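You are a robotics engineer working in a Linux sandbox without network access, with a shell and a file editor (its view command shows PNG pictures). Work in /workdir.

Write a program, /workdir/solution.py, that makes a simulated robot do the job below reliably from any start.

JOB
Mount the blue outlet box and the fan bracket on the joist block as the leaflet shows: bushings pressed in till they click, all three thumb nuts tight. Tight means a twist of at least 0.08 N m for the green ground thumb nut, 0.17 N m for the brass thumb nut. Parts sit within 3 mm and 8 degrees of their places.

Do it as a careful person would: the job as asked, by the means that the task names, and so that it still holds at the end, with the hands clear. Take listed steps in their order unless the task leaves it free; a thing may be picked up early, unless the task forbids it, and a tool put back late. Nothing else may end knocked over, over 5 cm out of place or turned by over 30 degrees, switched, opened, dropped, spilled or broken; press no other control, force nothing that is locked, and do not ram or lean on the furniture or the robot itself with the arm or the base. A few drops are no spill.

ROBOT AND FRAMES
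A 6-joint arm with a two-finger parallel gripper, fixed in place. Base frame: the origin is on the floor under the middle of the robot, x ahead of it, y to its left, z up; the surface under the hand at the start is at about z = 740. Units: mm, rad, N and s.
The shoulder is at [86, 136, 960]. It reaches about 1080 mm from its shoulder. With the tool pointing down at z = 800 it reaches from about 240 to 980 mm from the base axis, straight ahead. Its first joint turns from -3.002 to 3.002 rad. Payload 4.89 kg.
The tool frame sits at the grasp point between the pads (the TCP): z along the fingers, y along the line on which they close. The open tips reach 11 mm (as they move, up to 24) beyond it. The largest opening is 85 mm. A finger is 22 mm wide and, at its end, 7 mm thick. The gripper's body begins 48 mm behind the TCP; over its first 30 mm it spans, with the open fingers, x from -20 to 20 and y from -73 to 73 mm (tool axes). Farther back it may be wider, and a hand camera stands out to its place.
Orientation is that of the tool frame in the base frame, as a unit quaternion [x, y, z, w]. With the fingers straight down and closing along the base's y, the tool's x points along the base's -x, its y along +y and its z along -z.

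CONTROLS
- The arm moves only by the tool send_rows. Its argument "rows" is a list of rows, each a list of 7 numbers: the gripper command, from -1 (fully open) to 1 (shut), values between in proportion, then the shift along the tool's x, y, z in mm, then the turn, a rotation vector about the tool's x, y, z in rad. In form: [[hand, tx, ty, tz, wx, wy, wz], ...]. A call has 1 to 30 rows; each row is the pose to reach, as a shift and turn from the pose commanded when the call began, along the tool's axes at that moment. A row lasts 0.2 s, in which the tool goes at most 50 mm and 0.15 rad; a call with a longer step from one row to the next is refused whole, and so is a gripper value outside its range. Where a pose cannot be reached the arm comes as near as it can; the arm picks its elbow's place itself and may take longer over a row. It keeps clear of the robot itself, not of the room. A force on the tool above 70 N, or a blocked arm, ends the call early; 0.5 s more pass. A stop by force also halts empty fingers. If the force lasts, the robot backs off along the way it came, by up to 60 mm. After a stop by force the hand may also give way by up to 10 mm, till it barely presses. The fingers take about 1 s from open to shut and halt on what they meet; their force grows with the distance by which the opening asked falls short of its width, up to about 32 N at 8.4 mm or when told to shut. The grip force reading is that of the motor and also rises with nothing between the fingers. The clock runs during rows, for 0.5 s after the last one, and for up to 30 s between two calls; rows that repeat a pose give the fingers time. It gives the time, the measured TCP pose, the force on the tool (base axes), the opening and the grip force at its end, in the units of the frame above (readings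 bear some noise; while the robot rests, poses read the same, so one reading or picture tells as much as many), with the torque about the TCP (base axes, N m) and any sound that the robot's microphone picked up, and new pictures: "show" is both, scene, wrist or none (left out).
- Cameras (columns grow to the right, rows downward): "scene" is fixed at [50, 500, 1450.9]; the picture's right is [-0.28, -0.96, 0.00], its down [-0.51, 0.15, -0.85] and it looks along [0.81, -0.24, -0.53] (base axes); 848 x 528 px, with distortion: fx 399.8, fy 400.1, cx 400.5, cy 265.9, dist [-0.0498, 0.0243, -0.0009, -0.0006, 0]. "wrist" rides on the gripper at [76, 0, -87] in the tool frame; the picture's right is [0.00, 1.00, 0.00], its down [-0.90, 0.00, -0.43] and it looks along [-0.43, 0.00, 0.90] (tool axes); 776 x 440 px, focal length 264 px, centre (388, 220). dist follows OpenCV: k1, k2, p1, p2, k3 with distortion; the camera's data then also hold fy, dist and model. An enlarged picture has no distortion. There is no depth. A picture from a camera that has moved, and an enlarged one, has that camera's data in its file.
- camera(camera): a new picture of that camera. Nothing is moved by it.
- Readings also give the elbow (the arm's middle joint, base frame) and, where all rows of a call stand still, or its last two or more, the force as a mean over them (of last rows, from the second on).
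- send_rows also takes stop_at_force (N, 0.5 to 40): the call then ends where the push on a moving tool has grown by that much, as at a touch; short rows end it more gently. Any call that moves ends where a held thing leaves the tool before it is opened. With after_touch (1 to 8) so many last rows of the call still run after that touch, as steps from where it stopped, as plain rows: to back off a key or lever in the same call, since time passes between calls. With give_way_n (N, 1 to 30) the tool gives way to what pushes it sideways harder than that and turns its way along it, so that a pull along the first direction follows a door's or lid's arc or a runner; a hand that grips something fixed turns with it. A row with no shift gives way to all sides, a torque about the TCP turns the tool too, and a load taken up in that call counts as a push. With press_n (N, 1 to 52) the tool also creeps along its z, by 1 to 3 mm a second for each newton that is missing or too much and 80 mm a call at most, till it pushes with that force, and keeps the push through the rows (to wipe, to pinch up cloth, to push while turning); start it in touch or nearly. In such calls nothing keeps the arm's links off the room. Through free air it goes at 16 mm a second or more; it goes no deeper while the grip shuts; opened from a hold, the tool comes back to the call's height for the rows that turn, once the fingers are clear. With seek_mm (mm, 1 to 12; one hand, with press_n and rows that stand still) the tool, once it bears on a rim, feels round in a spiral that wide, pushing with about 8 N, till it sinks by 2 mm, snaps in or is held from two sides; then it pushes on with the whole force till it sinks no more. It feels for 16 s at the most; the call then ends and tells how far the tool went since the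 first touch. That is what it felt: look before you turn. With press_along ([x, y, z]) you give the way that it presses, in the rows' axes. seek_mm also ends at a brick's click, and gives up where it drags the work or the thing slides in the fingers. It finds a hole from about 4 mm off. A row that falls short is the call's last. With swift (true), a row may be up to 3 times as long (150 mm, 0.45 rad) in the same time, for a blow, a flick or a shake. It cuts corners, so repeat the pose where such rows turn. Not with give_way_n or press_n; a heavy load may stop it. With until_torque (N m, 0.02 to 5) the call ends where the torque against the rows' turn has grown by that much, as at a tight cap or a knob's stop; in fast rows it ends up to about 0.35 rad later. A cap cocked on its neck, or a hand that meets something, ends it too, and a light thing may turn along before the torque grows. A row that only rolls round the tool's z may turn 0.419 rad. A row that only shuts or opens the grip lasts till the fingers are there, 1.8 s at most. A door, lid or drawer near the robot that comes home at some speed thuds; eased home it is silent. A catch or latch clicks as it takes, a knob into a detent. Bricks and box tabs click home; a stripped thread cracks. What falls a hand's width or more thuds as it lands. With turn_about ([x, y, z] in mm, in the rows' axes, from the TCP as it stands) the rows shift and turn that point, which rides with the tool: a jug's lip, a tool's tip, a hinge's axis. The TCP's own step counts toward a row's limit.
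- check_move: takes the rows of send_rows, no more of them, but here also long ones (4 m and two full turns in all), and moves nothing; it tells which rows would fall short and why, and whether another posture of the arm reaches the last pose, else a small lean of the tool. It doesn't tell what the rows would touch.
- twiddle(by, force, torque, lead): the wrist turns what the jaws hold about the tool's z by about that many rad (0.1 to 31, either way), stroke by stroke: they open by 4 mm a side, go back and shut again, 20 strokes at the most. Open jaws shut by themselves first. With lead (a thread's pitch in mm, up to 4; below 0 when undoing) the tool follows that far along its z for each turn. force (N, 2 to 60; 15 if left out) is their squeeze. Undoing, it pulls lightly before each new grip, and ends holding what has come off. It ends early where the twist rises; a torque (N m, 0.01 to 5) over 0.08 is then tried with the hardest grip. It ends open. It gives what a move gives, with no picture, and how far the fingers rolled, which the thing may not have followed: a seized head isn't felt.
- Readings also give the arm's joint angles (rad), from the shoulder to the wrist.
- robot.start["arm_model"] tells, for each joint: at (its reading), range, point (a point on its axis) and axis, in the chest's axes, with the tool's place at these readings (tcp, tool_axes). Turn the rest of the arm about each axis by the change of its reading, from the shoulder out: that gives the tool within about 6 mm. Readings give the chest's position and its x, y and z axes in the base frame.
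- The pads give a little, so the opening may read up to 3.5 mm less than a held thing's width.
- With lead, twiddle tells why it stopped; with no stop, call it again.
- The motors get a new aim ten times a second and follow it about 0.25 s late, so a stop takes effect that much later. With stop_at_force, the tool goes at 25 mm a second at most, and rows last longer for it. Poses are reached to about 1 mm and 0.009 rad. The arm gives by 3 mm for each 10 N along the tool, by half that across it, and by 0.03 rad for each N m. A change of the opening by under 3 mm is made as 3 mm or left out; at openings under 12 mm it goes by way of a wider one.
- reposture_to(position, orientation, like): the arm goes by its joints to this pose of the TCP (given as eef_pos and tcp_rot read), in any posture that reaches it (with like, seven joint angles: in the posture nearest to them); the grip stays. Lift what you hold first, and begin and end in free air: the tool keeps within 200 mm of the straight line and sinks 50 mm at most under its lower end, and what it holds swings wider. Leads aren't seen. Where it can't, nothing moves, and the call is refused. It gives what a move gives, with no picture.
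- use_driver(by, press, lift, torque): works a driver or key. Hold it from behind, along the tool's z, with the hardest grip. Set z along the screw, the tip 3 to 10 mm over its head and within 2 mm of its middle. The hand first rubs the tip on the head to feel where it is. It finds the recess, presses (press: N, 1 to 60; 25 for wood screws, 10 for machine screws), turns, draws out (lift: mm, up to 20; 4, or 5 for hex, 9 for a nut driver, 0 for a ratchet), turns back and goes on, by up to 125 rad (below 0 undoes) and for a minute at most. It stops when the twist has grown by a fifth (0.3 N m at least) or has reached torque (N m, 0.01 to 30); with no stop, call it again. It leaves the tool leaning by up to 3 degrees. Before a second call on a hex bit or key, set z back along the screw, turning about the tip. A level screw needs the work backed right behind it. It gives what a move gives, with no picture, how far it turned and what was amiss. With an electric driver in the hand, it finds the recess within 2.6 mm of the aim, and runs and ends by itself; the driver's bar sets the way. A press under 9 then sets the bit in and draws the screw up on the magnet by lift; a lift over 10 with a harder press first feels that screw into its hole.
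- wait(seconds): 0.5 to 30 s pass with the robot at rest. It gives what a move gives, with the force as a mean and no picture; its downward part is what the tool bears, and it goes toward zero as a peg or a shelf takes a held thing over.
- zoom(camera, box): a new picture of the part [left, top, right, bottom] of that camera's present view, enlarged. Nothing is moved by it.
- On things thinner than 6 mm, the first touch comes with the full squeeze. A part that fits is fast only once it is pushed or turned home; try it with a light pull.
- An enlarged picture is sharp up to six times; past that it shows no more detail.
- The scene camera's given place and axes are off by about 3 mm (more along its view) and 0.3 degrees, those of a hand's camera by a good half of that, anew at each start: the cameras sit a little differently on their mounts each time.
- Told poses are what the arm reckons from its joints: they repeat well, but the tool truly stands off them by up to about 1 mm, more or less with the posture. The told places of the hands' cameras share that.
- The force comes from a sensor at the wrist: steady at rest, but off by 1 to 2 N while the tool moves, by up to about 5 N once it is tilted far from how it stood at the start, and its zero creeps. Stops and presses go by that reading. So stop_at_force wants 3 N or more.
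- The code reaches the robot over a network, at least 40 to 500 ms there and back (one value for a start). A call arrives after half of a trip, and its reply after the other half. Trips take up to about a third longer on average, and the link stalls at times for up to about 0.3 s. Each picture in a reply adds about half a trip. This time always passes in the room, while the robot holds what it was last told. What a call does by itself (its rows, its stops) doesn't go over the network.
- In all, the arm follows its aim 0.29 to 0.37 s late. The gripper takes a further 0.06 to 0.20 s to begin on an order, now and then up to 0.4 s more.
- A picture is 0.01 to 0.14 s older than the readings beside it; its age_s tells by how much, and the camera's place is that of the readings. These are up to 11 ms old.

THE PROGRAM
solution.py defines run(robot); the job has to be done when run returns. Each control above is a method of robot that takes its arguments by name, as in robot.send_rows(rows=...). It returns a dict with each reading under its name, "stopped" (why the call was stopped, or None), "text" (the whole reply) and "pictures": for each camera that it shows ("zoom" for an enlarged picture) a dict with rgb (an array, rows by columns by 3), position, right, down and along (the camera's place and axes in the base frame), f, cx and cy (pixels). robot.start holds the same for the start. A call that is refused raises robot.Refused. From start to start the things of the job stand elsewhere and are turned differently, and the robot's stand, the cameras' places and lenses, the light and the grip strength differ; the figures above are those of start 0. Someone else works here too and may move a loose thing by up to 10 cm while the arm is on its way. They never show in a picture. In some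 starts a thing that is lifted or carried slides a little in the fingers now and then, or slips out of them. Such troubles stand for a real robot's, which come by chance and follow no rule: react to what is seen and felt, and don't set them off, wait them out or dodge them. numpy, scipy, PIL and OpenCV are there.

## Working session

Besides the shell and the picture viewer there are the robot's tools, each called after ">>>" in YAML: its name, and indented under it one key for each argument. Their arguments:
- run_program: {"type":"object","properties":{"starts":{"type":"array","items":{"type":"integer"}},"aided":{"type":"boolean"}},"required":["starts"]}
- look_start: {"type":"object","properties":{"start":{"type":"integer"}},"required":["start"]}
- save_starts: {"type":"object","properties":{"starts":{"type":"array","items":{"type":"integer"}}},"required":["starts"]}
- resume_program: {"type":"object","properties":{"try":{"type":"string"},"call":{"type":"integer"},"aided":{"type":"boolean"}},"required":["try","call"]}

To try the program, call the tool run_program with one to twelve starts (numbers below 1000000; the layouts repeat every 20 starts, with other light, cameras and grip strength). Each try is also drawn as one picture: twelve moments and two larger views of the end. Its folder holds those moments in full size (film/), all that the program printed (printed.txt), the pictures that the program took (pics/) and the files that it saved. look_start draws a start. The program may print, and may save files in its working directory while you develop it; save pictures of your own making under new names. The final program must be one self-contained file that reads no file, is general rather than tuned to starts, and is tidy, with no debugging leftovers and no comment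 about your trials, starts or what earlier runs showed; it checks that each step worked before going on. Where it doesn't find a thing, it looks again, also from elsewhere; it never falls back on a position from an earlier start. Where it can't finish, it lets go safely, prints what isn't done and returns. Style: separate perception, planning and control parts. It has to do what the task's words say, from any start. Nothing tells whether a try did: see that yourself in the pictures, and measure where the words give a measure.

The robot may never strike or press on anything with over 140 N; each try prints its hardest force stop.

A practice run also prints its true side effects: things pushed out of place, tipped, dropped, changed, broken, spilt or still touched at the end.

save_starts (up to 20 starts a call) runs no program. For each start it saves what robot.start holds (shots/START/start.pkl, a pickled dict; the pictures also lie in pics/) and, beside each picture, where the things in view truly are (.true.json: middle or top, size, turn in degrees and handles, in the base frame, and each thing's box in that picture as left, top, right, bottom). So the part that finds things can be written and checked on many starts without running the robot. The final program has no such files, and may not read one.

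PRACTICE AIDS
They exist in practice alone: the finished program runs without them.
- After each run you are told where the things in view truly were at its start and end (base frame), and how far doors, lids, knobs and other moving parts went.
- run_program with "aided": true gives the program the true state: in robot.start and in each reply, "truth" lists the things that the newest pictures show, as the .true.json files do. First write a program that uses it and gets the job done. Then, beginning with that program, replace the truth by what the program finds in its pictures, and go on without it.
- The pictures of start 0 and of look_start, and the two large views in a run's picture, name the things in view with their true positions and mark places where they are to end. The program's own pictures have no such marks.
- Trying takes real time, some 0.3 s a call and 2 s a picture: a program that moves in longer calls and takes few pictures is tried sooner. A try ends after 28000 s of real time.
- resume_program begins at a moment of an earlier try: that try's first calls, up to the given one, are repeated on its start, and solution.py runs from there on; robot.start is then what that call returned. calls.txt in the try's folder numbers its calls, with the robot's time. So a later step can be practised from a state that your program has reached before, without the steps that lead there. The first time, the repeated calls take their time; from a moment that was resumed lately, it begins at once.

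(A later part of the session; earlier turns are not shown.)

View /tmp/m.png

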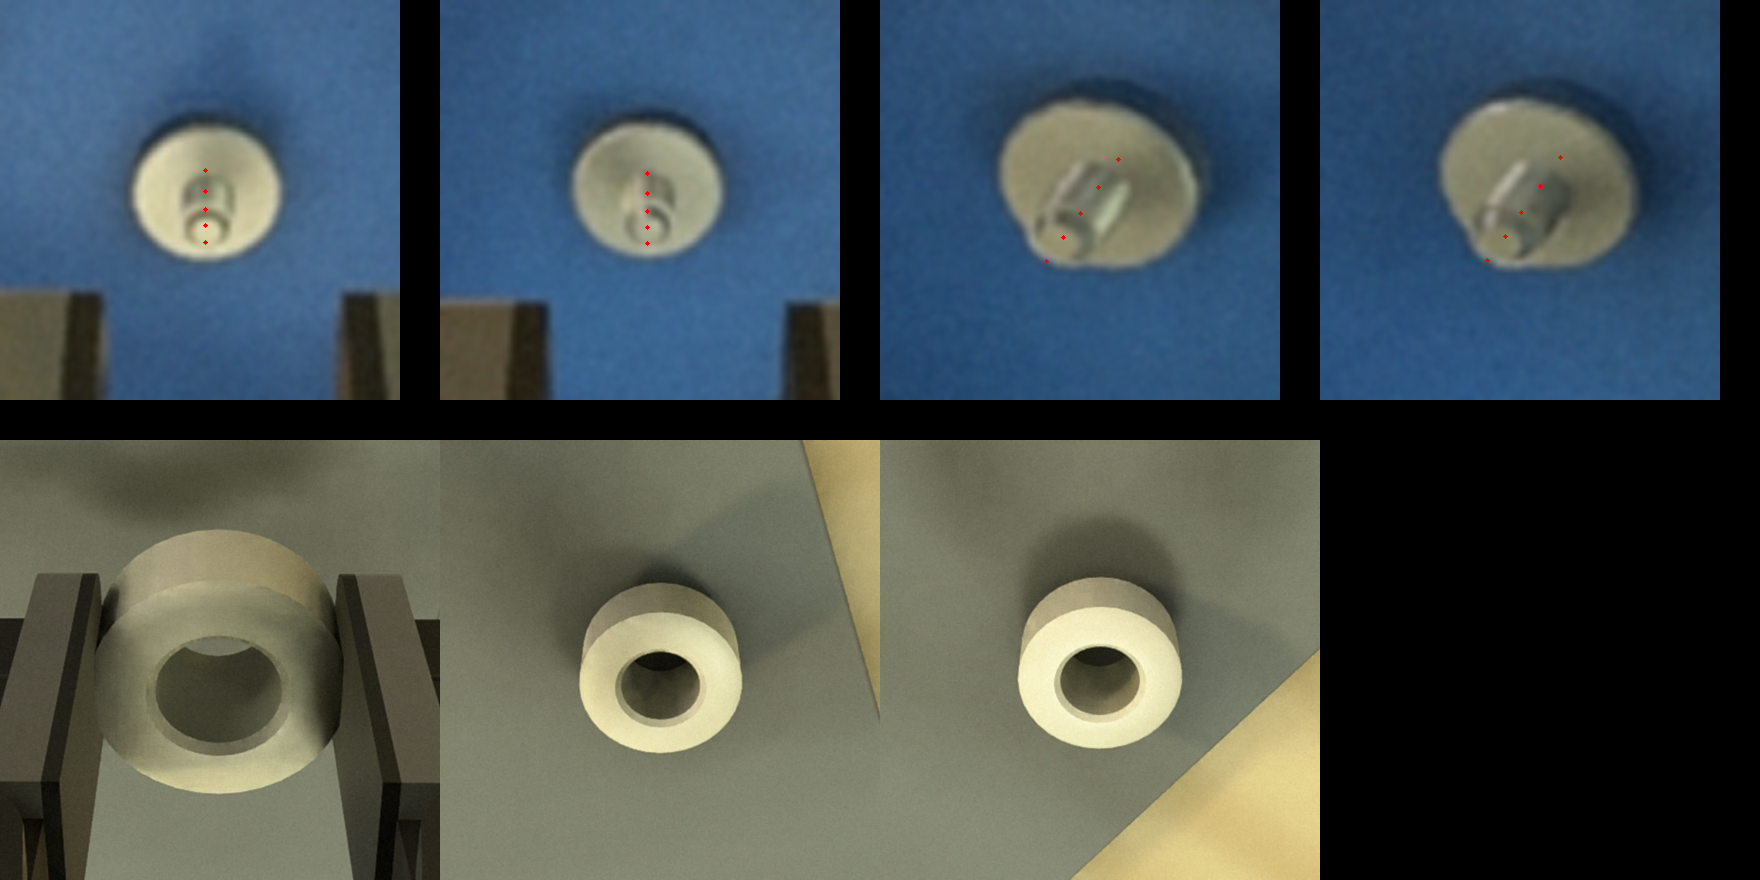

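```bash
cd /workdir; ls; ls src tails runs; wc -l src/*.py tails/*.py; cat build.py; cat src/a_*.py src/b_*.py
```

```text
build.py
corr2.pkl
dev.py
geo.py
mont.py
nm.py
pics
runs
shots
solution.py
src
start0
t1.py
t10.py
t11.py
t12.py
t13.py
t14.py
t15.py
t2.py
t3.py
t4.py
t5.py
t6.py
t7.py
t8.py
t9.py
tab.py
tails
xlib.py
runs:
002_start1
003_start1
004_start1
005_start2
006_start20
006_start26
006_start29
006_start35
007_start21
008_start21

src:
a_geometry.py
b_models.py
c_vision.py
d_survey.py
e_bench.py
f_plan.py
g_arm.py
i_job.py

tails:
common.py
m1.py
m2.py
survey.py
  224 src/a_geometry.py
  111 src/b_models.py
  222 src/c_vision.py
  330 src/d_survey.py
  159 src/e_bench.py
  261 src/f_plan.py
  115 src/g_arm.py
  240 src/i_job.py
   75 tails/common.py
   10 tails/m1.py
   14 tails/m2.py
    7 tails/survey.py
 1768 total
"""python3 build.py [tail.py]: solution.py from src/, with a dev tail in place of src/z_run.py"""
import glob,sys
src=''.join(open(f).read() for f in sorted(glob.glob('/workdir/src/[a-y]_*.py')))
if len(sys.argv)>1: src+='\n\n'+open('/workdir/tails/common.py').read()+open('/workdir/tails/'+sys.argv[1]).read()
else: src+=open('/workdir/src/z_run.py').read()
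compile(src,'solution.py','exec')
open('/workdir/solution.py','w').write(src)
print(len(src.splitlines()),'lines')
"""Mounts the outlet box and the fan bracket on the joist block, in the leaflet's order.

Parts of this file: geometry and part models, perception, planning, control, the job.
Lengths are in mm and angles in rad; a pose is a 4 x 4 matrix.
"""
from collections import namedtuple
from functools import lru_cache
from itertools import product

import cv2
import numpy as np
from scipy import ndimage
from scipy.spatial.transform import Rotation

# ======================================================================================
# Geometry
# ======================================================================================

X, Y, Z = np.eye(3)
DEG = np.pi / 180


def unit(v):
    v = np.asarray(v, float)
    return v / np.maximum(np.linalg.norm(v, axis=-1, keepdims=True), 1e-12)


def length(v):
    return float(np.linalg.norm(v))


def angle_between(a, b):
    return float(np.arccos(np.clip(unit(a) @ unit(b), -1, 1)))


def wrap(angle):
    return (angle + np.pi) % (2 * np.pi) - np.pi


def pose(rotation=np.eye(3), position=(0, 0, 0)):
    matrix = np.eye(4)
    matrix[:3, :3], matrix[:3, 3] = rotation, position
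    return matrix


def shift(*offset):
    return pose(position=np.ravel(offset))


def turn(vector):
    return pose(cv2.Rodrigues(np.asarray(vector, float))[0])


def twist(vector):
    """The pose for a shift followed by a rotation vector."""
    return shift(vector[:3]) @ turn(vector[3:])


def untwist(matrix):
    return np.r_[matrix[:3, 3], Rotation.from_matrix(matrix[:3, :3]).as_rotvec()]


def inverse(matrix):
    rotation = matrix[:3, :3].T
    return pose(rotation, -rotation @ matrix[:3, 3])


def carry(matrix, points):
    return np.asarray(points) @ matrix[:3, :3].T + matrix[:3, 3]


def swing(start, end):
    """The shortest rotation that takes one direction to another."""
    axis = np.cross(start, end)
    if length(axis) < 1e-9:
        axis = np.cross(start, X if abs(start[0]) < 0.9 else Y)
    return turn(unit(axis) * angle_between(start, end))


def blend(start, end, share):
    return start @ twist(untwist(inverse(start) @ end) * share)


def heading(vector):
    return float(np.arctan2(vector[1], vector[0]))


def tilt_of(matrix):
    return angle_between(matrix[:3, 2], Z)


class Cone:
    """An upright frustum."""

    def __init__(self, x, y, r0, z0, r1, z1):
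        self.x, self.y, self.r0, self.z0, self.r1, self.z1 = x, y, r0, z0, r1, z1
        self.slope = (r1 - r0) / (z1 - z0)

    def distance(self, p, overlap=0.0):
        z = p[..., 2]
        radius = self.r0 + self.slope * (np.clip(z, self.z0, self.z1) - self.z0)
        side = np.hypot(p[..., 0] - self.x, p[..., 1] - self.y) - radius
        return combine(side, np.maximum(self.z0 - z, z - self.z1) - overlap)

    def curves(self, step):
        for r, z in ((self.r0, self.z0), (self.r1, self.z1)):
            a = np.linspace(0, 2 * np.pi, max(12, int(2 * np.pi * r / step)), endpoint=False)
            yield (np.c_[self.x + r * np.cos(a), self.y + r * np.sin(a), z + 0 * a],
                   np.c_[-np.sin(a), np.cos(a), 0 * a])

    def outline(self, eye, step):
        """The two lines along which an eye sees the mantle end."""
        away = np.hypot(eye[0] - self.x, eye[1] - self.y)
        if self.slope or away < 1.5 * self.r0:
            return
        for sign in (-1, 1):
            a = heading(eye[:2] - (self.x, self.y)) + sign * np.arccos(self.r0 / away)
            x, y = self.x + self.r0 * np.cos(a), self.y + self.r0 * np.sin(a)
            yield segment((x, y, self.z0), (x, y, self.z1), step)


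class Prism:
    """A convex polygon (counter-clockwise) drawn out along the last of the given axes."""

    def __init__(self, corners, low, high, axes=(0, 1, 2)):
        self.corners, self.low, self.high = np.array(corners, float), low, high
        self.axes = list(axes)
        sides = unit(np.roll(self.corners, -1, 0) - self.corners)
        self.normals = np.c_[sides[:, 1], -sides[:, 0]]
        self.offsets = (self.normals * self.corners).sum(1)

    def distance(self, p, overlap=0.0):
        u, v, w = (p[..., axis] for axis in self.axes)
        side = np.maximum.reduce([u * a + v * b - c
                                  for (a, b), c in zip(self.normals, self.offsets)])
        return combine(side, np.maximum(self.low - w, w - self.high) - overlap)

    def curves(self, step):
        order = np.argsort(self.axes)
        for a, b in zip(self.corners, np.roll(self.corners, -1, 0)):
            for start, end in (((*a, self.low), (*b, self.low)), ((*a, self.high), (*b, self.high)),
                               ((*a, self.low), (*a, self.high))):
                yield segment(np.array(start)[order], np.array(end)[order], step)

    def outline(self, eye, step):
        return ()


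def combine(side, end):
    both = np.hypot(np.maximum(side, 0), np.maximum(end, 0))
    return both + np.minimum(np.maximum(side, end), 0)


def segment(start, end, step):
    start, end = np.array(start, float), np.array(end, float)
    count = int(round(length(end - start) / step))
    shares = (np.arange(count)[:, None] + 0.5) / max(count, 1)
    return start + shares * (end - start), np.tile(unit(end - start), (count, 1))


def slab(x0, x1, y0, y1, z0, z1):
    return Prism([(x0, y0), (x1, y0), (x1, y1), (x0, y1)], z0, z1)


def lathe(profile, at=(0, 0)):
    """The cones of a turned piece, from its (radius, height) profile."""
    return [Cone(*at, *a, *b) for a, b in zip(profile, profile[1:]) if b[1] > a[1]]


def rod(radius, z0, z1, at=(0, 0)):
    return lathe([(radius, z0), (radius, z1)], at)


class Shape:
    """Solids less cuts, plus things set into the cuts, with the edges that a camera can see."""

    def __init__(self, solids, cuts=(), inserts=(), step=2.0):
        self.solids, self.cuts, self.inserts, self.step = solids, list(cuts), list(inserts), step
        curves = [c for piece in solids + self.cuts + self.inserts for c in piece.curves(step)]
        points, tangents = (np.vstack(column) for column in zip(*curves))
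        keep = np.zeros(len(points), bool)
        keep[np.unique(points.round(2) + 0.0, axis=0, return_index=True)[1]] = True
        keep &= self.on_surface(points)
        self.points, self.tangents = points[keep], tangents[keep]
        self.middle = (self.points.min(0) + self.points.max(0)) / 2
        self.radius = np.linalg.norm(self.points - self.middle, axis=1).max()

    def distance(self, p):
        """About the signed distance of points from the surface."""
        d = np.minimum.reduce([piece.distance(p) for piece in self.solids])
        for piece in self.cuts:
            d = np.maximum(d, -piece.distance(p, 0.3))
        for piece in self.inserts:
            d = np.minimum(d, piece.distance(p))
        return d

    def on_surface(self, points):
        around = self.distance(points[:, None] + 0.3 * np.array(list(product((-1, 1), repeat=3))))
        return (around.min(1) < -0.05) & (around.max(1) > 0.05)

    def hides(self, points, eye):
        """Which points lie behind this shape for the eye (all in the shape's frame)."""
        rays = unit(eye - points)
        along = ((self.middle - points) * rays).sum(1)
        chord = self.radius ** 2 + along ** 2 - ((self.middle - points) ** 2).sum(1)
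        near = (chord > 0) & (along + np.sqrt(np.abs(chord)) > 0.5)
        half = np.sqrt(chord[near])
        first = np.maximum(along[near] - half, 0.5)
        last = np.minimum(along[near] + half, np.linalg.norm(eye - points[near], axis=1))
        shares = np.linspace(0, 1, int(np.clip(2 * self.radius, 24, 90))) ** 1.6
        steps = first[:, None] + (last - first)[:, None] * shares
        samples = points[near, None] + steps[..., None] * rays[near, None]
        hidden = np.zeros(len(points), bool)
        hidden[near] = (self.distance(samples.astype(np.float32)) < -0.08).any(1)
        return hidden

    def edges_from(self, eye):
        """The points and tangents of the edges that are in sight of the eye."""
        lines = [line for piece in self.solids + self.inserts
                 for line in piece.outline(eye, self.step)]
        points = np.vstack([self.points] + [line[0] for line in lines])
        tangents = np.vstack([self.tangents] + [line[1] for line in lines])
        seen = ~self.hides(points, eye) & (self.distance(points) < 0.1)
        return points[seen], tangents[seen]


# ======================================================================================
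# Models of the kit and of the hand
# ======================================================================================

def mirrored(corners):
    """A polygon that is symmetric about both axes, from its corners in the first quadrant."""
    half = corners + [(-x, y) for x, y in corners[::-1]]
    return half + [(-x, -y) for x, y in half]


def both_sides(profile, half_width):
    """A profile in the y-z plane and its mirror image, drawn out along x."""
    return [Prism(corners, -half_width, half_width, (1, 2, 0))
            for corners in (profile, [(-y, z) for y, z in profile[::-1]])]


# The bench frame lies in the middle of the block's top: x away from the robot, z up.
STUDS = [(42.0, -42.0), (-42.0, 42.0)]
CABLE_HOLES = [(28.0, 28.0), (-28.0, -28.0)]
STUD_TOP, BOARD_TOP, TABLE_TOP = 62.0, -46.0, -55.0
BOX_FLOOR, BOX_RIM, BOSS_TOP, GROUND_STUD_TOP = 2.5, 37.5, 6.5, 16.0

BLOCK = Shape([slab(-68, 68, -95, 95, -38, 0)]
              + [c for at in STUDS for c in lathe([(2.9, 0), (2.9, 61), (1.6, STUD_TOP)], at)],
              [c for at in CABLE_HOLES for c in rod(13.4, -38, 0, at)], step=4)
BLOCK_FOOT = Shape([slab(-72, 72, -110, 110, BOARD_TOP, -38)], step=8)
BOARD = Shape([slab(-95, 145, -360, 360, TABLE_TOP, BOARD_TOP)], step=10)
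PEGS = Shape([c for x in (-30, 30) for c in rod(6.5, BOARD_TOP, BOARD_TOP + 9, (x, -230))]
             + [c for y in (186, 245) for c in rod(3, BOARD_TOP, BOARD_TOP + 14, (-38, y))])

# The parts' frames lie in the middle of their undersides, z up as they are mounted.
BOX = Shape([slab(-59.3, 59.3, -59.3, 59.3, 0, BOX_RIM)],
            [slab(-56.7, 56.7, -56.7, 56.7, BOX_FLOOR, BOX_RIM)]
            + [c for at in STUDS for c in rod(4.2, 0, BOX_FLOOR, at)]
            + [c for at in CABLE_HOLES for c in rod(11.4, 0, BOX_FLOOR, at)],
            lathe([(6.8, BOX_FLOOR), (6.8, BOSS_TOP), (2.3, BOSS_TOP), (2.3, GROUND_STUD_TOP)]),
            step=3.5)
BRACKET_HOLES = [(59.4, 0.0), (-59.4, 0.0)]
BRACKET = Shape([Prism(mirrored([(72.6, 10.5), (68.6, 13.7), (14, 35)]), 0, 3)] + rod(26, 40, 50)
                + both_sides([(29.4, 3), (32.2, 3), (26, 40), (23.2, 40)], 9.6),
                [c for at in BRACKET_HOLES for c in rod(3.8, 0, 3, at)] + rod(13.8, 0, 3)
                + lathe([(22.3, 40), (16.5, 50)]) + [slab(0, 30, -12, 12, 40, 50)], step=2.5)
GREEN = Shape(lathe([(7.1, 0), (7.1, 5), (9.8, 5), (9.8, 14.2), (9.1, 15)]), rod(2.9, 0, 15),
              step=1.3)
BRASS = Shape(lathe([(7.6, 0), (7.6, 5), (11.9, 5), (11.9, 14.2), (11.2, 15)]), rod(3.4, 0, 15),
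              step=1.5)
BUSHING = Shape(lathe([(10.6, 0), (10.6, 6), (14.1, 6), (14.1, 18)]),
                lathe([(7, 0), (7, 17), (8, 18)]), step=2)
SPACER = Shape(rod(7, 0, 36), lathe([(4.35, 0), (3.5, 0.85), (3.5, 35.15), (4.35, 36)]), step=1.5)
ISOLATOR = Shape(rod(11, 0, 9), lathe([(4.7, 0), (3.7, 1), (3.7, 8), (4.7, 9)]), step=1.5)
WASHER = Shape(rod(11, 0, 2), rod(3.8, 0, 2), step=1.5)

# width: across the jaws; band: the heights between which the jaws bear on it;
# tips: how far above its underside the fingertips end; flips: both ends are alike.
Kind = namedtuple('Kind', 'name shape colour width band tips flips')
OUTLET_BOX = Kind('blue outlet box', BOX, 'blue', 2.6, (15, BOX_RIM), 15, False)
FAN_BRACKET = Kind('fan bracket', BRACKET, 'black', 52, (40, 50), 39.5, False)
GREEN_NUT = Kind('green ground thumb nut', GREEN, 'green', 19.6, (5, 14.2), 4, False)
BRASS_NUT = Kind('brass thumb nut', BRASS, 'brass', 23.8, (5, 14.2), 5, False)
CABLE_BUSHING = Kind('cable bushing', BUSHING, 'white', 28.2, (6, 18), 7.5, False)
STEEL_SPACER = Kind('steel spacer', SPACER, 'steel', 14, (0, 36), 22, True)
RUBBER_ISOLATOR = Kind('rubber isolator', ISOLATOR, 'red', 22, (0, 9), 1.5, True)
WIDE_WASHER = Kind('wide washer', WASHER, 'steel', 22, (0, 2), -2.5, True)
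LARGE = (OUTLET_BOX, FAN_BRACKET)
SMALL = (GREEN_NUT, BRASS_NUT, RUBBER_ISOLATOR, CABLE_BUSHING, WIDE_WASHER, STEEL_SPACER)

FULL_OPENING, PAD_HALF_WIDTH = 85.0, 11.0
CAMERA_PITCH = 25.5 * DEG
CAMERA_MOUNT = shift(75.1, 0, -87.2) @ turn(-CAMERA_PITCH * Y) @ turn(np.pi / 2 * Z)


def tip_reach(opening):
    """How far the fingertips reach beyond the TCP."""
    return np.sqrt(57.15 ** 2 - (opening / 2 - 4.9) ** 2) - 32.3


@lru_cache(None)
def fingers(opening):
    """The pads, their linkages and the palm, in the tool frame."""
    y, z = opening / 2, tip_reach(opening)
    outer = max(63, y + 31)
    return Shape(
        both_sides([(y, z - 38), (y + 6.5, z - 38), (y + 6.5, z), (y, z)], PAD_HALF_WIDTH)
        + both_sides([(y + 5, z - 40), (y + 13, z - 40), (y + 13, z - 6), (y + 5, z - 6)], 7.5)
        + both_sides([(min(y, 7), -87), (40, -100), (outer, -72 - y / 2), (y + 33, z - 45),
                      (y + 15, z - 38), (y, z - 38)], 14)
        + [Prism([(-42, -100), (42, -100), (42, -80), (25, -50), (-25, -50), (-42, -80)],
                 -19.5, 19.5, (1, 2, 0))], step=4)


def skin(shape, step):
    """Points all over a shape's surface."""
    axes = [np.arange(a - step, b + step, step)
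            for a, b in zip(shape.points.min(0), shape.points.max(0))]
    grid = np.stack(np.meshgrid(*axes), -1).reshape(-1, 3)
    depth = shape.distance(grid)
    return np.vstack([shape.points, grid[(depth <= 0) & (depth > -step)]])


HAND_BODY = skin(Shape(rod(38.5, -215, -100) + [slab(62, 100, -13, 13, -120, -84),
                                                slab(36, 70, -6, 6, -130, -105),
                                                slab(-55, -30, -15, 15, -125, -84)], step=10), 12)


@lru_cache(None)
def hand_points(opening):
    """Points on the hand, and the gap that each should keep from things."""
    points = np.vstack([skin(fingers(opening), 6), HAND_BODY])
    return points, 0.7 + 0.045 * np.maximum(tip_reach(opening) - points[:, 2] - 12, 0)
```

```bash
cd /workdir; cat src/c_*.py
```

```text
# ======================================================================================
# Perception: pictures and model fitting
# ======================================================================================

Body = namedtuple('Body', 'shape pose')
Fit = namedtuple('Fit', 'pose support merit')


class View:
    """A picture of the hand camera, with the camera's pose and what hides things in it."""

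    def __init__(self, picture, tcp, mount, opening):
        axes = np.array([picture[name] for name in ('right', 'down', 'along')], float).T
        self.tool = pose(Rotation.from_matrix(axes).as_matrix() @ CAMERA_MOUNT[:3, :3].T, tcp)
        self.pose = self.tool @ mount
        self.hand = Body(fingers(round(opening)), self.tool)
        self.rgb = np.asarray(picture['rgb'], np.float32)
        self.f, self.centre = picture['f'], np.array([picture['cx'], picture['cy']]) - 0.5
        self.size = np.array(self.rgb.shape[1::-1])
        self.screens = []
        self.slopes = {}

    @property
    def eye(self):
        return self.pose[:3, 3]

    def project(self, points):
        local = carry(inverse(self.pose), points)
        return self.centre + self.f * local[..., :2] / np.maximum(local[..., 2:], 1e-3)

    def ray(self, pixels):
        flat = (np.asarray(pixels, float) - self.centre) / self.f
        return unit(np.concatenate([flat, np.ones_like(flat[..., :1])], -1)) @ self.pose[:3, :3].T

    def on_plane(self, pixels, z):
        rays = self.ray(pixels)
        return self.eye + rays * (z - self.eye[2]) / rays[..., 2:]

    def holds(self, pixels, margin=0):
        return ((pixels >= margin) & (pixels <= self.size - 1 - margin)).all(-1)

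    def scale_at(self, point):
        """Pixels per mm at a point."""
        return self.f / carry(inverse(self.pose), point)[2]

    def gradient(self, blur):
        """The colour gradient along columns and rows, in units of the picture's grain."""
        if blur not in self.slopes:
            smooth = cv2.GaussianBlur(self.rgb, (0, 0), blur)
            gx, gy = (cv2.Sobel(smooth, cv2.CV_32F, *order) for order in ((1, 0), (0, 1)))
            grain = np.percentile(np.sqrt((gx * gx + gy * gy).sum(2))[::3, ::3], 40) + 1.0
            self.slopes[blur] = gx / np.float32(grain), gy / np.float32(grain)
        return self.slopes[blur]

    def directions(self, shrink):
        """The edges' doubled direction as (cos, sin) in a shrunk picture; 0 where it is plain."""
        if ('directions', shrink) not in self.slopes:
            small = cv2.resize(self.rgb, None, fx=shrink, fy=shrink, interpolation=cv2.INTER_AREA)
            small = cv2.GaussianBlur(small, (0, 0), 0.7)
            gx, gy = (cv2.Sobel(small, cv2.CV_32F, *order) for order in ((1, 0), (0, 1)))
            xx, yy, xy = (gx * gx).sum(2), (gy * gy).sum(2), (gx * gy).sum(2)
            grain = 9 * np.percentile(xx + yy, 40) + 400
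            field = np.dstack([xx - yy, 2 * xy]) / (xx + yy + grain)[..., None]
            self.slopes['directions', shrink] = cv2.GaussianBlur(field, (0, 0), 0.7)
        return self.slopes['directions', shrink]

    def clear_of_hand(self):
        """A mask of the pixels that the robot's own fingers do not cover."""
        mask = np.zeros(self.rgb.shape[:2], np.uint8)
        for piece in self.hand.shape.solids:
            points = carry(self.tool, np.vstack([curve[0] for curve in piece.curves(3)]))
            ahead = points[(points - self.eye) @ self.pose[:3, 2] > 8]
            cv2.fillConvexPoly(mask, cv2.convexHull(self.project(ahead).astype(np.int32)), 1)
        return ndimage.distance_transform_edt(mask == 0) > self.f / 22

    def screened(self, points):
        hidden = np.zeros(len(points), bool)
        for shape, place in [self.hand] + self.screens:
            back = inverse(place)
            hidden[~hidden] = shape.hides(carry(back, points[~hidden]), carry(back, self.eye))
        return hidden


def sample(image, pixels):
    pixels = np.asarray(pixels, np.float32)
    return cv2.remap(image, pixels[..., 0], pixels[..., 1], cv2.INTER_LINEAR,
                     borderMode=cv2.BORDER_REPLICATE)


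def visible_edges(view, shape, place):
    points, tangents = shape.edges_from(carry(inverse(place), view.eye))
    world = carry(place, points)
    seen = view.holds(view.project(world), 4)
    seen[seen] = ~view.screened(world[seen])
    return points[seen], tangents[seen]


def draw_edges(view, place, points, tangents):
    """Where edge points fall in the picture, and their normals there."""
    pixels = view.project(carry(place, points))
    along = unit(view.project(carry(place, points + 0.1 * tangents)) - pixels)
    return pixels, np.stack([-along[..., 1], along[..., 0]], -1)


def find_edges(view, pixels, normals, reach):
    """For each point: the offset along its normal to the likeliest edge, and a weight."""
    steps = np.arange(-np.ceil(reach) - 1, np.ceil(reach) + 1.5)
    grid = pixels[:, None] + steps[:, None] * normals[:, None]
    gx, gy = (sample(image, grid) for image in view.gradient(1.2))
    nx, ny = normals[:, 0, None, None], normals[:, 1, None, None]
    across = np.linalg.norm(gx * nx + gy * ny, axis=-1)
    lengthwise = np.linalg.norm(gx * ny - gy * nx, axis=-1)
    before, here, after = across[:, :-2], across[:, 1:-1], across[:, 2:]
    peak = (here > before) & (here >= after) & (here > 1.8 * lengthwise[:, 1:-1]) & (here > 1.8)
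    weight = peak * here ** 2 / (here ** 2 + 9)
    best = np.argmax(weight * np.exp(-(steps[1:-1] / reach) ** 2 * 1.5), 1)
    a, b, c = (profile[np.arange(len(best)), best] for profile in (before, here, after))
    offsets = steps[1:-1][best] + np.clip((c - a) / np.maximum(2 * (2 * b - a - c), 1e-6), -1, 1)
    return offsets, weight[np.arange(len(best)), best]


def edge_equations(view, place, points, tangents, reach):
    """Misfits (px), weights, and their derivatives by the body's and the camera's twist."""
    pixels, normals = draw_edges(view, place, points, tangents)
    offsets, weights = find_edges(view, pixels, normals, reach)
    relative = inverse(view.pose) @ place
    local = carry(relative, points)
    slope = np.c_[normals, -(normals * local[:, :2]).sum(1) / local[:, 2]] * view.f / local[:, 2:]
    own = slope @ relative[:3, :3]
    weights = weights / (1 + (offsets / (0.35 * reach)) ** 2)
    return (offsets, weights, np.c_[own, np.cross(points, own)],
            -np.c_[slope, np.cross(local, slope)])


def fit_pose(views, shape, place, reach=2.0, spread=(4, 4, 4, 0.2, 0.2, 0.2)):
    """Draws a shape onto the edges in the views, from a guess that is within reach (mm).

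    spread tells how far each coordinate may leave the guess, in the shape's frame.
    support is the share of the visible edges that the pictures confirm; merit weighs the
    confirmed edges against the missing ones, to compare two fits of one shape.
    """
    guess, prior = place, np.diag(1 / np.square(spread))
    scales = [view.scale_at(carry(place, shape.middle)) for view in views]
    for step, share in enumerate((1, 1, 0.7, 0.5, 0.35, 0.25, 0.15, 0.1, 0, 0)):
        if step in (0, 3, 7):
            edges = [visible_edges(view, shape, place) for view in views]
        matrix, vector = prior.copy(), -prior @ untwist(inverse(guess) @ place)
        confirmed = 0.0
        for view, scale, (points, tangents) in zip(views, scales, edges):
            if len(points):
                pixels = max(2.5, 0.25 * scale, share * reach * scale)
                offsets, weights, slopes, _ = edge_equations(view, place, points, tangents, pixels)
                matrix += slopes.T * weights @ slopes / pixels ** 2
                vector += slopes.T * weights @ offsets / pixels ** 2
                confirmed += np.minimum(2 * weights, 1).sum()
        place = place @ twist(np.linalg.solve(matrix, vector))
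    count = sum(len(points) for points, _ in edges)
    return Fit(place, confirmed / max(count, 30), confirmed - 0.45 * count)


def slide(view, shape, guess, radius, normal=Z):
    """Slides a guess across the picture, within a plane, to where its edges match best."""
    middle = carry(guess, shape.middle)
    scale = view.scale_at(middle)
    shrink = min(1.0, 1 / round(max(1, 2 * scale * shape.radius ** 0.6 / 7)) * 2)
    points, tangents = shape.edges_from(carry(inverse(guess), view.eye))
    pixels, normals = draw_edges(view, guess, points, tangents)
    doubled = np.c_[normals[:, 0] ** 2 - normals[:, 1] ** 2, 2 * normals[:, 0] * normals[:, 1]]
    span = int(np.ceil(radius * scale * shrink))
    field = np.pad(view.directions(shrink), ((2 * span + 1,) * 2, (2 * span + 1,) * 2, (0, 0)))
    corners = np.round((pixels + 0.5) * shrink - 0.5).astype(int) + span + 1
    corners = np.clip(corners, 0, np.array(field.shape[1::-1]) - 2 * span - 1)
    windows = np.lib.stride_tricks.sliding_window_view(field, (2 * span + 1,) * 2, (0, 1))
    scores = np.tensordot(doubled, windows[corners[:, 1], corners[:, 0]], 2)
    row, column = np.unravel_index(np.argmax(scores), scores.shape)
    ray = view.ray(view.project(middle) + (np.array([column, row]) - span) / shrink)
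    moved = view.eye + ray * ((middle - view.eye) @ normal) / (ray @ normal)
    return scores[row, column] - 0.12 * len(points), shift(moved - middle) @ guess


def rock(view, shape, score, place, normal):
    """Turns a match about its own axes, in ever smaller steps, while that improves it."""
    for angle in np.array([8, 4, 2]) * DEG:
        for axis, sign in product((Z, X, Y), (1, -1)):
            turned = place @ shift(shape.middle) @ turn(sign * angle * axis) @ shift(-shape.middle)
            score, place = max((score, place), slide(view, shape, turned, 6, normal),
                               key=lambda match: match[0])
    return place


def search(views, shape, guesses, radius, normal=Z, keep=4):
    """Fits of the most promising guesses, the best first. The first view leads."""
    matches = sorted((slide(views[0], shape, guess, radius, normal) for guess in guesses),
                     key=lambda match: -match[0])[:keep]
    fits = []
    for score, place in matches:
        if shape.radius > 40:
            place = rock(views[0], shape, score, place, normal)
        fit = fit_pose(views[:1], shape, place, 1.2 + shape.radius / 40, (6, 6, 6, 0.3, 0.3, 0.3))
        fits.append(fit_pose(views, shape, fit.pose, 1.5))
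    return sorted(fits, key=lambda fit: -fit.merit)


def calibrate(views, shape, place):
    """The camera's true place on the hand, and the pose of the fixed shape in the views."""
    correction = np.eye(4)
    prior = np.diag(np.r_[np.zeros(6), 1 / np.square([2, 2, 2, 0.004, 0.004, 0.004])])
    edges = [visible_edges(view, shape, place) for view in views]
    for reach in (18, 18, 14, 10, 8, 6, 4, 4, 3, 3, 3):
        matrix, vector = prior.copy(), -prior @ np.r_[np.zeros(6), untwist(correction)]
        for view, (points, tangents) in zip(views, edges):
            offsets, weights, own, lens = edge_equations(view, place, points, tangents, reach)
            slopes = np.c_[own, lens]
            matrix += slopes.T * weights @ slopes / reach ** 2
            vector += slopes.T * weights @ offsets / reach ** 2
        change = np.linalg.solve(matrix, vector)
        place, correction = place @ twist(change[:6]), correction @ twist(change[6:])
        for view in views:
            view.pose = view.tool @ CAMERA_MOUNT @ correction
    return CAMERA_MOUNT @ correction, place
```

```bash
cd /workdir; cat src/d_*.py
```

```text
# ======================================================================================
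# Perception: finding the board, the parts and the obstacles
# ======================================================================================

TALLEST_THING = 290


def tint(rgb):
    """A colour without its brightness: how much red and green exceed blue, in logarithms."""
    return np.log((rgb[..., :2] + 4) / (rgb[..., 2:] + 4))


def board_guesses(views, table, count=3):
    """Likely bench frames: where a grey board's outline stands out from the wooden table."""
    cell, half = 8.0, 200
    grid = np.stack(np.meshgrid(*[np.arange(-half, half) * cell] * 2, indexing='ij'), -1)
    points = np.dstack([grid, np.full(grid.shape[:2], table + BOARD_TOP - TABLE_TOP)])
    total, weight = np.zeros((2, *grid.shape[:2]), np.float32)
    for view in views:
        pixels = view.project(points)
        clear = sample(view.clear_of_hand().astype(np.float32), pixels) > 0.99
        near = (300 / np.linalg.norm(points - view.eye, axis=-1)) ** 6 * clear * view.holds(pixels)
        total += near * tint(sample(cv2.blur(view.rgb, (3, 3)), pixels))[..., 0]
        weight += near
    seen = (weight > 1e-4).astype(np.float32)
    wood = total / np.maximum(weight, 1e-9)
    blur = lambda image: cv2.GaussianBlur(image, (0, 0), 8)
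    contrast = np.clip(wood - blur(wood * seen) / (blur(seen) + 1e-6), -0.15, 0.15) * seen
    patch = grid[half - 55:half + 56, half - 55:half + 56]
    matches = []
    for angle in np.arange(0, 360, 4) * DEG:
        x, y = np.moveaxis(patch @ turn(angle * Z)[:2, :2], -1, 0)
        rim = np.maximum(np.abs(x - 25) - 120, np.abs(y) - 360)
        block = np.maximum(np.abs(x) - 68, np.abs(y) - 95)
        template = np.sign(rim) * (np.abs(rim) < 36) + 1.0 * (block < -10)
        scores = cv2.filter2D(contrast, -1, template.astype(np.float32))
        scores[grid @ turn(angle * Z)[:2, 0] < 200] = 0
        spot = np.unravel_index(np.argmax(scores), scores.shape)
        matches.append((scores[spot], shift(*grid[spot], table - TABLE_TOP) @ turn(angle * Z)))
    frames = []
    for _, frame in sorted(matches, key=lambda match: -match[0]):
        if all(length(frame[:3, 3] - other[:3, 3]) > 60 for other in frames):
            frames.append(frame)
    return frames[:count]


def pixel_grid(view):
    return np.stack(np.meshgrid(*(np.arange(n) for n in view.size)), -1)


def board_rim(local):
    """The distance of bench points from the board's outline, below 0 inside it."""
    return np.maximum(np.abs(local[..., 0] - 25) - 120, np.abs(local[..., 1]) - 360)


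def silhouette(view, bodies, growth=0):
    """A mask of the pixels within the bodies' outlines, grown by about so many mm."""
    mask = np.zeros(view.rgb.shape[:2], np.uint8)
    for shape, place in bodies:
        points = carry(place, shape.middle + (shape.points - shape.middle) * (1 + growth / shape.radius))
        if ((points - view.eye) @ view.pose[:3, 2]).min() > 10:
            cv2.fillConvexPoly(mask, cv2.convexHull(view.project(points).astype(np.int32)), 1)
    return mask > 0


def bare_ground(view, bench):
    """A mask of the pixels that show only the table, the board and the kit."""
    pixels = pixel_grid(view)
    usable = view.clear_of_hand() & (view.ray(pixels)[..., 2] < -0.3)
    local = carry(inverse(bench.frame), view.on_plane(pixels, bench.table))
    rim = board_rim(local)
    smooth = cv2.GaussianBlur(view.rgb, (0, 0), 1.2)
    light, tints = np.log(smooth.mean(2) + 10), tint(smooth)
    layers = np.dstack([light, 1.5 * tints])
    steep = np.sqrt(sum(np.gradient(layers, axis=axis) ** 2 for axis in (0, 1)).sum(2))
    bare = usable & (rim < 8)
    border = usable & (rim > 10) & (rim < 60) & (local[..., 0] < 150)
    if border.sum() > 200:
        woody = ((np.linalg.norm(tints - np.median(tints[border], axis=0), axis=-1) < 0.2)
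                 & (light > np.median(light[border]) - 0.7) & (steep < 0.05))
        labels, count = ndimage.label(ndimage.binary_opening(usable & woody))
        in_front = np.bincount(labels[local[..., 0] < 130], minlength=count + 1) > 1200
        bare |= ndimage.binary_dilation(in_front[labels] & (labels > 0), iterations=2)
    bare |= silhouette(view, bench.standing(), 8)
    disc = cv2.getStructuringElement(cv2.MORPH_ELLIPSE, (13, 13))
    return usable & (cv2.morphologyEx(bare.astype(np.uint8), cv2.MORPH_CLOSE, disc) > 0)


def obstacle_heights(views, bench):
    """How high things may rise over the table: no ray to bare ground passes through them.

    What cannot be seen through is taken to rise away from the robot no more steeply than a
    propped leaflet, and a wall is taken to stand where the table ends.
    """
    cells = np.stack(np.meshgrid(*(np.arange(n) + 0.5 for n in bench.CELLS[:2]), indexing='ij'), -1)
    local = bench.CORNER + np.dstack([cells, 0 * cells[..., 0]]) * bench.CELL
    ground = carry(bench.frame, local)
    levels = np.arange(0, TALLEST_THING, bench.CELL)
    taken = np.ones((*ground.shape[:2], len(levels)), bool)
    for view in views:
        bare = np.pad(bare_ground(view, bench), 1).astype(np.float32)
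        for index, level in enumerate(levels):
            taken[..., index] &= sample(bare, view.project(ground + level * Z) + 1) < 0.9
    table = ~taken[..., 0]
    rows = np.flatnonzero(table.mean(1) > 0.25)
    heights = np.zeros(table.shape)
    for row in range(rows[0] + 2, rows[-1] + 1):
        cap = np.maximum(heights[row - 1] + 2.2 * bench.CELL, 50)
        heights[row] = ((levels + bench.CELL) * (taken[row] & (levels < cap[:, None]))).max(1)
        heights[row] = np.minimum(heights[row], cap)
    heights[rows[-1] + 1:] = np.inf
    return heights


def board_grey(views, bench):
    """The board's colour in the pictures, against which other colours are judged."""
    points = carry(bench.frame, [(x, y, BOARD_TOP) for x in range(-80, 140, 20)
                                 for y in range(-340, 350, 20) if abs(y) > 130])
    colours = []
    for view in views:
        pixels = view.project(points)
        clear = sample(view.clear_of_hand().astype(np.float32), pixels[None])[0] > 0.9
        colours.append(sample(view.rgb, pixels[None])[0][clear & view.holds(pixels)])
    return np.median(np.vstack(colours), axis=0)


def looks(colour, rgb, grey):
    """Which pixels may show a thing of the named colour."""
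    red, green = np.moveaxis(tint(rgb) - tint(grey), -1, 0)
    neutral = (red > -0.3) & (np.abs(red - 1.3 * green) < 0.25)
    return {'red': red - green > 0.55,
            'green': (green - red > 0.25) & (green > 0.25),
            'blue': (red < -0.3) & (green < -0.15),
            'brass': (red > 0.75) & (green > 0.5) & (red - green < 0.55),
            'white': neutral & (red < 0.35),
            'steel': neutral & (red < 0.7),
            'black': neutral & (red < 0.6)}[colour]


def contrasts(view, bench, span):
    """How much lighter each pixel is than the ground around it, and how different in tint."""
    if ('contrasts', span) not in view.slopes:
        scale = view.scale_at(view.on_plane(view.size / 2, bench.table))
        shrink = min(1.0, 21 / (scale * span))
        shrunk = lambda image: cv2.resize(image.astype(np.float32), None, fx=shrink, fy=shrink,
                                          interpolation=cv2.INTER_AREA)
        pixels, back = pixel_grid(view), inverse(bench.frame)
        top, foot = (board_rim(carry(back, view.on_plane(pixels, bench.table + z))) for z in (9, 0))
        clear = view.clear_of_hand() & ~silhouette(view, view.screens[:2], 2)
        smooth = cv2.GaussianBlur(view.rgb, (0, 0), 0.8)
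        light, colour = np.zeros((2, *top.shape), np.float32) + [[[np.inf]]]
        board, table = top < -2, np.minimum(top, foot) > 2
        for own, other in ((board, table), (table, board)):
            unknown = shrunk(own & clear) < 0.99
            if not unknown.all():
                nearest = ndimage.distance_transform_edt(unknown, None, False, True)
                filled = shrunk(view.rgb)[tuple(nearest)].astype(np.uint8)
                ground = cv2.resize(cv2.medianBlur(filled, 21).astype(np.float32), tuple(view.size))
                lighter = np.log((smooth.mean(2) + 8) / (ground.mean(2) + 8))
                unlike = np.linalg.norm(tint(smooth) - tint(ground), axis=-1)
                better = ~other & (np.hypot(lighter, unlike) < np.hypot(light, colour))
                light[better], colour[better] = lighter[better], unlike[better]
        light[~board & ~table] = np.maximum(light[~board & ~table], 0)
        view.slopes['contrasts', span] = [np.where(clear & np.isfinite(image), image, 0)
                                          for image in (light, colour)]
    return view.slopes['contrasts', span]


def evidence_of(view, kind, bench):
    """From 0 to 1, how much each pixel stands out from the ground in a part's colour."""
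    coloured = looks(kind.colour, cv2.GaussianBlur(view.rgb, (0, 0), 0.8), bench.grey)
    if kind.colour in ('blue', 'red', 'green', 'brass'):
        return coloured.astype(np.float32)
    light, colour = contrasts(view, bench, 200 if kind in LARGE else 80)
    shade = {'black': 1.3, 'steel': 0.6, 'white': 0.0}[kind.colour]
    contrast = np.hypot(np.maximum(light * (kind.colour != 'black'), -shade * light), colour)
    return (coloured * np.clip(contrast / 0.15 - 1, 0, 1)).astype(np.float32)


def sightings(view, kind, bench):
    """(strength, point) of the spots that may be a part of a kind."""
    scale = view.scale_at(view.on_plane(view.size / 2, bench.table))
    known = [body for body in view.screens if body.shape is not PEGS]
    evidence = evidence_of(view, kind, bench) * (view.clear_of_hand() & ~silhouette(view, known, 2))
    spread = kind.shape.radius * scale / 3
    evidence = cv2.GaussianBlur(evidence, (0, 0), spread)
    peaks = (evidence == ndimage.maximum_filter(evidence, int(4 * spread))) & (evidence > 0.15)
    found = []
    for strength, ray in zip(evidence[peaks], view.ray(np.argwhere(peaks)[:, ::-1])):
        if ray[2] < -0.5:
            point = bench.hit(view.eye, ray) + ray * kind.shape.middle[2] / ray[2]
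            if kind in LARGE or bench.room_gaps(point[None])[0] > -16:
                found.append((strength * ray[2] ** 2, point))
    return found


STANDING, LYING, LEANING = ((5, 5, 0.7, 0.004, 0.004, 0.3), (0.7, 5, 5, 0.3, 0.01, 0.3),
                            (5, 5, 5, 0.2, 0.2, 0.3))


def postures(kind, may_lean):
    """(rotation, spread) for the ways in which a part can rest."""
    if kind in LARGE:
        return [(turn(angle * DEG * Z), LEANING if may_lean else STANDING)
                for angle in range(0, 180 if kind is OUTLET_BOX else 360, 10)]
    ways = [(turn(side * np.pi * X), STANDING) for side in range(2 - kind.flips)]
    tilts = [(90, 15, LYING)] * (kind is not WIDE_WASHER)
    if may_lean:
        tilts += [(tilt, 30, LEANING) for tilt in ((20, 40, 75) if tilts else (20, 40))]
    for tilt, step, spread in tilts:
        ways += [(turn(angle * DEG * Z) @ turn(tilt * DEG * Y), spread)
                 for angle in range(0, 180 if kind.flips and tilt == 90 else 360, step)]
    return ways


def rested(view, shape, place, bench):
    """The pose moved along the line of sight until the part bears on what lies under it."""
    sight = carry(place, shape.middle) - view.eye
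    for _ in range(3):
        place = shift(-bench.hover(carry(place, shape.points)) * sight / sight[2]) @ place
    return place


def stands_out(view, kind, place, bench):
    """From 0 to 1, how well a part's outline holds what shows in its colour, and all of it."""
    evidence, body = evidence_of(view, kind, bench), [Body(kind.shape, place)]
    inside = silhouette(view, body)
    around = silhouette(view, body, 5) & ~silhouette(view, body, 1.5)
    if kind.colour == 'steel':
        around &= contrasts(view, bench, 80)[0] > -0.1
    filled = min(evidence[inside].sum() / (inside.sum() + 1) / (0.4 if kind.colour in ('steel', 'black') else 0.7), 1)
    return float(filled * (1 - evidence[around].sum() / (around.sum() + 20)))


def recognise(view, kind, point, bench, radius):
    """The likeliest pose of a part within a radius of a point, with how sure that is."""
    shape, ray = kind.shape, unit(point - view.eye)
    foot = bench.hit(view.eye, ray)
    may_lean = (abs(board_rim(carry(inverse(bench.frame), point))) < shape.radius + 8
                or gaps(view.screens, point[None], 100)[0] < shape.radius + 2)
    matches = []
    for rotation, spread in postures(kind, may_lean):
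        height = foot[2] - carry(rotation, shape.points - shape.middle)[:, 2].min()
        middle = foot + ray * (height - foot[2]) / ray[2]
        guess = shift(middle) @ rotation @ shift(-shape.middle)
        matches.append((*slide(view, shape, guess, radius), spread))
    matches.sort(key=lambda match: -match[0])
    fits = []
    for spread in (STANDING, LYING, LEANING):
        for score, place, _ in [match for match in matches if match[2] is spread][:2]:
            if kind in LARGE and may_lean:
                place = rock(view, shape, score, place, Z)
            for reach in (1.2 + shape.radius / 40, 1.0):
                fit = fit_pose([view], shape, rested(view, shape, place, bench), reach, spread)
                place = fit.pose
            fits.append((fit, spread))
    if kind in LARGE:
        fit, spread = max(fits, key=lambda pair: pair[0].merit)
        twin = fit.pose @ turn(np.pi / (2 if kind is OUTLET_BOX else 1) * Z)
        fits.append((fit_pose([view], shape, twin, 2.0, spread), spread))
    things = []
    for fit, spread in fits:
        place = rested(view, shape, fit.pose, bench)
        sureness = float(fit.support * stands_out(view, kind, fit.pose, bench))
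        if length(place[:3, 3] - fit.pose[:3, 3]) > 3 + 0.03 * length(point - view.eye):
            sureness /= 2
        merit = (fit.merit + 20) * sureness * (0.85 if spread is LEANING else 1)
        things.append((merit, Thing(kind, right_way_up(kind, place), sureness)))
    return max(things, key=lambda pair: pair[0])[1]


def triangulate(views, kind, guesses, bench):
    """The part's pose that suits all views best, with how sure the least sure view is of it."""
    shape = kind.shape
    fits = [fit_pose(views, shape, fit_pose(views, shape, guess, 2.5).pose, 1.0) for guess in guesses]
    place = right_way_up(kind, max(fits, key=lambda fit: fit.merit).pose)
    if tilt_of(place) < (1.2 if kind in LARGE else 4.5) * DEG:
        middle = shift(carry(place, shape.middle))
        upright = middle @ swing(place[:3, 2], Z) @ inverse(middle) @ place
        place = fit_pose(views, shape, upright, 1.0, (4, 4, 4, 1e-4, 1e-4, 0.2)).pose
    sureness = min(support_of(view, shape, place) * stands_out(view, kind, place, bench)
                   for view in views)
    return Thing(kind, place, sureness * (abs(bench.hover(carry(place, shape.points))) < 4))


def support_of(view, shape, place):
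    """How well a picture confirms a pose, allowing for the arm's small errors."""
    return fit_pose([view], shape, place, 0.8, (0.3, 0.3, 0.3, 0.005, 0.005, 0.005)).support


def right_way_up(kind, place):
    if kind.flips and place[2, 2] < 0:
        return place @ shift(kind.shape.middle) @ turn(np.pi * X) @ shift(-kind.shape.middle)
    return place


def find_parts(views, wanted, bench):
    """What passes for parts in the views, the surest first; wanted counts them by kind."""
    found = []
    for view in views:
        view.screens = bench.standing()
    for kind, count in wanted.items():
        seen = [(*sighting, view) for view in views for sighting in sightings(view, kind, bench)]
        tried, sure, size = [], [], kind.shape.radius
        for _, point, view in sorted(seen, key=lambda sighting: -sighting[0]):
            if len(sure) >= count or len(tried) >= (8 if kind in LARGE else 30):
                break
            settled = [thing.middle for thing in found if thing.sureness > 0.7]
            if sum(length(point - old) < size for old in tried + 3 * settled) < 3:
                tried.append(point)
                found.append(recognise(view, kind, point, bench, 0.3 * size + 6))
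                sure += found[-1:] * (found[-1].sureness > 0.7)
    distinct = []
    for thing in sorted(found, key=lambda thing: -thing.sureness):
        if thing.sureness > 0.3 and all(
                length(thing.middle - other.middle)
                > 0.55 * (thing.kind.shape.radius + other.kind.shape.radius) for other in distinct):
            distinct.append(thing)
    return distinct


def held_part(view, kind, grip):
    """The fit of a part in the fingers, in the tool frame, near where it was thought to be."""
    guess = view.tool @ grip
    _, guess = slide(view, kind.shape, guess, 5, view.tool[:3, 2])
    spread = (3, 3, 1.5, 0.03, 0.03, 0.05) if kind in LARGE else (2, 2, 0.3, 0.01, 0.01, 0.1)
    fit = fit_pose([view], kind.shape, guess, 1.2, spread)
    return fit._replace(pose=inverse(view.tool) @ fit.pose)
```

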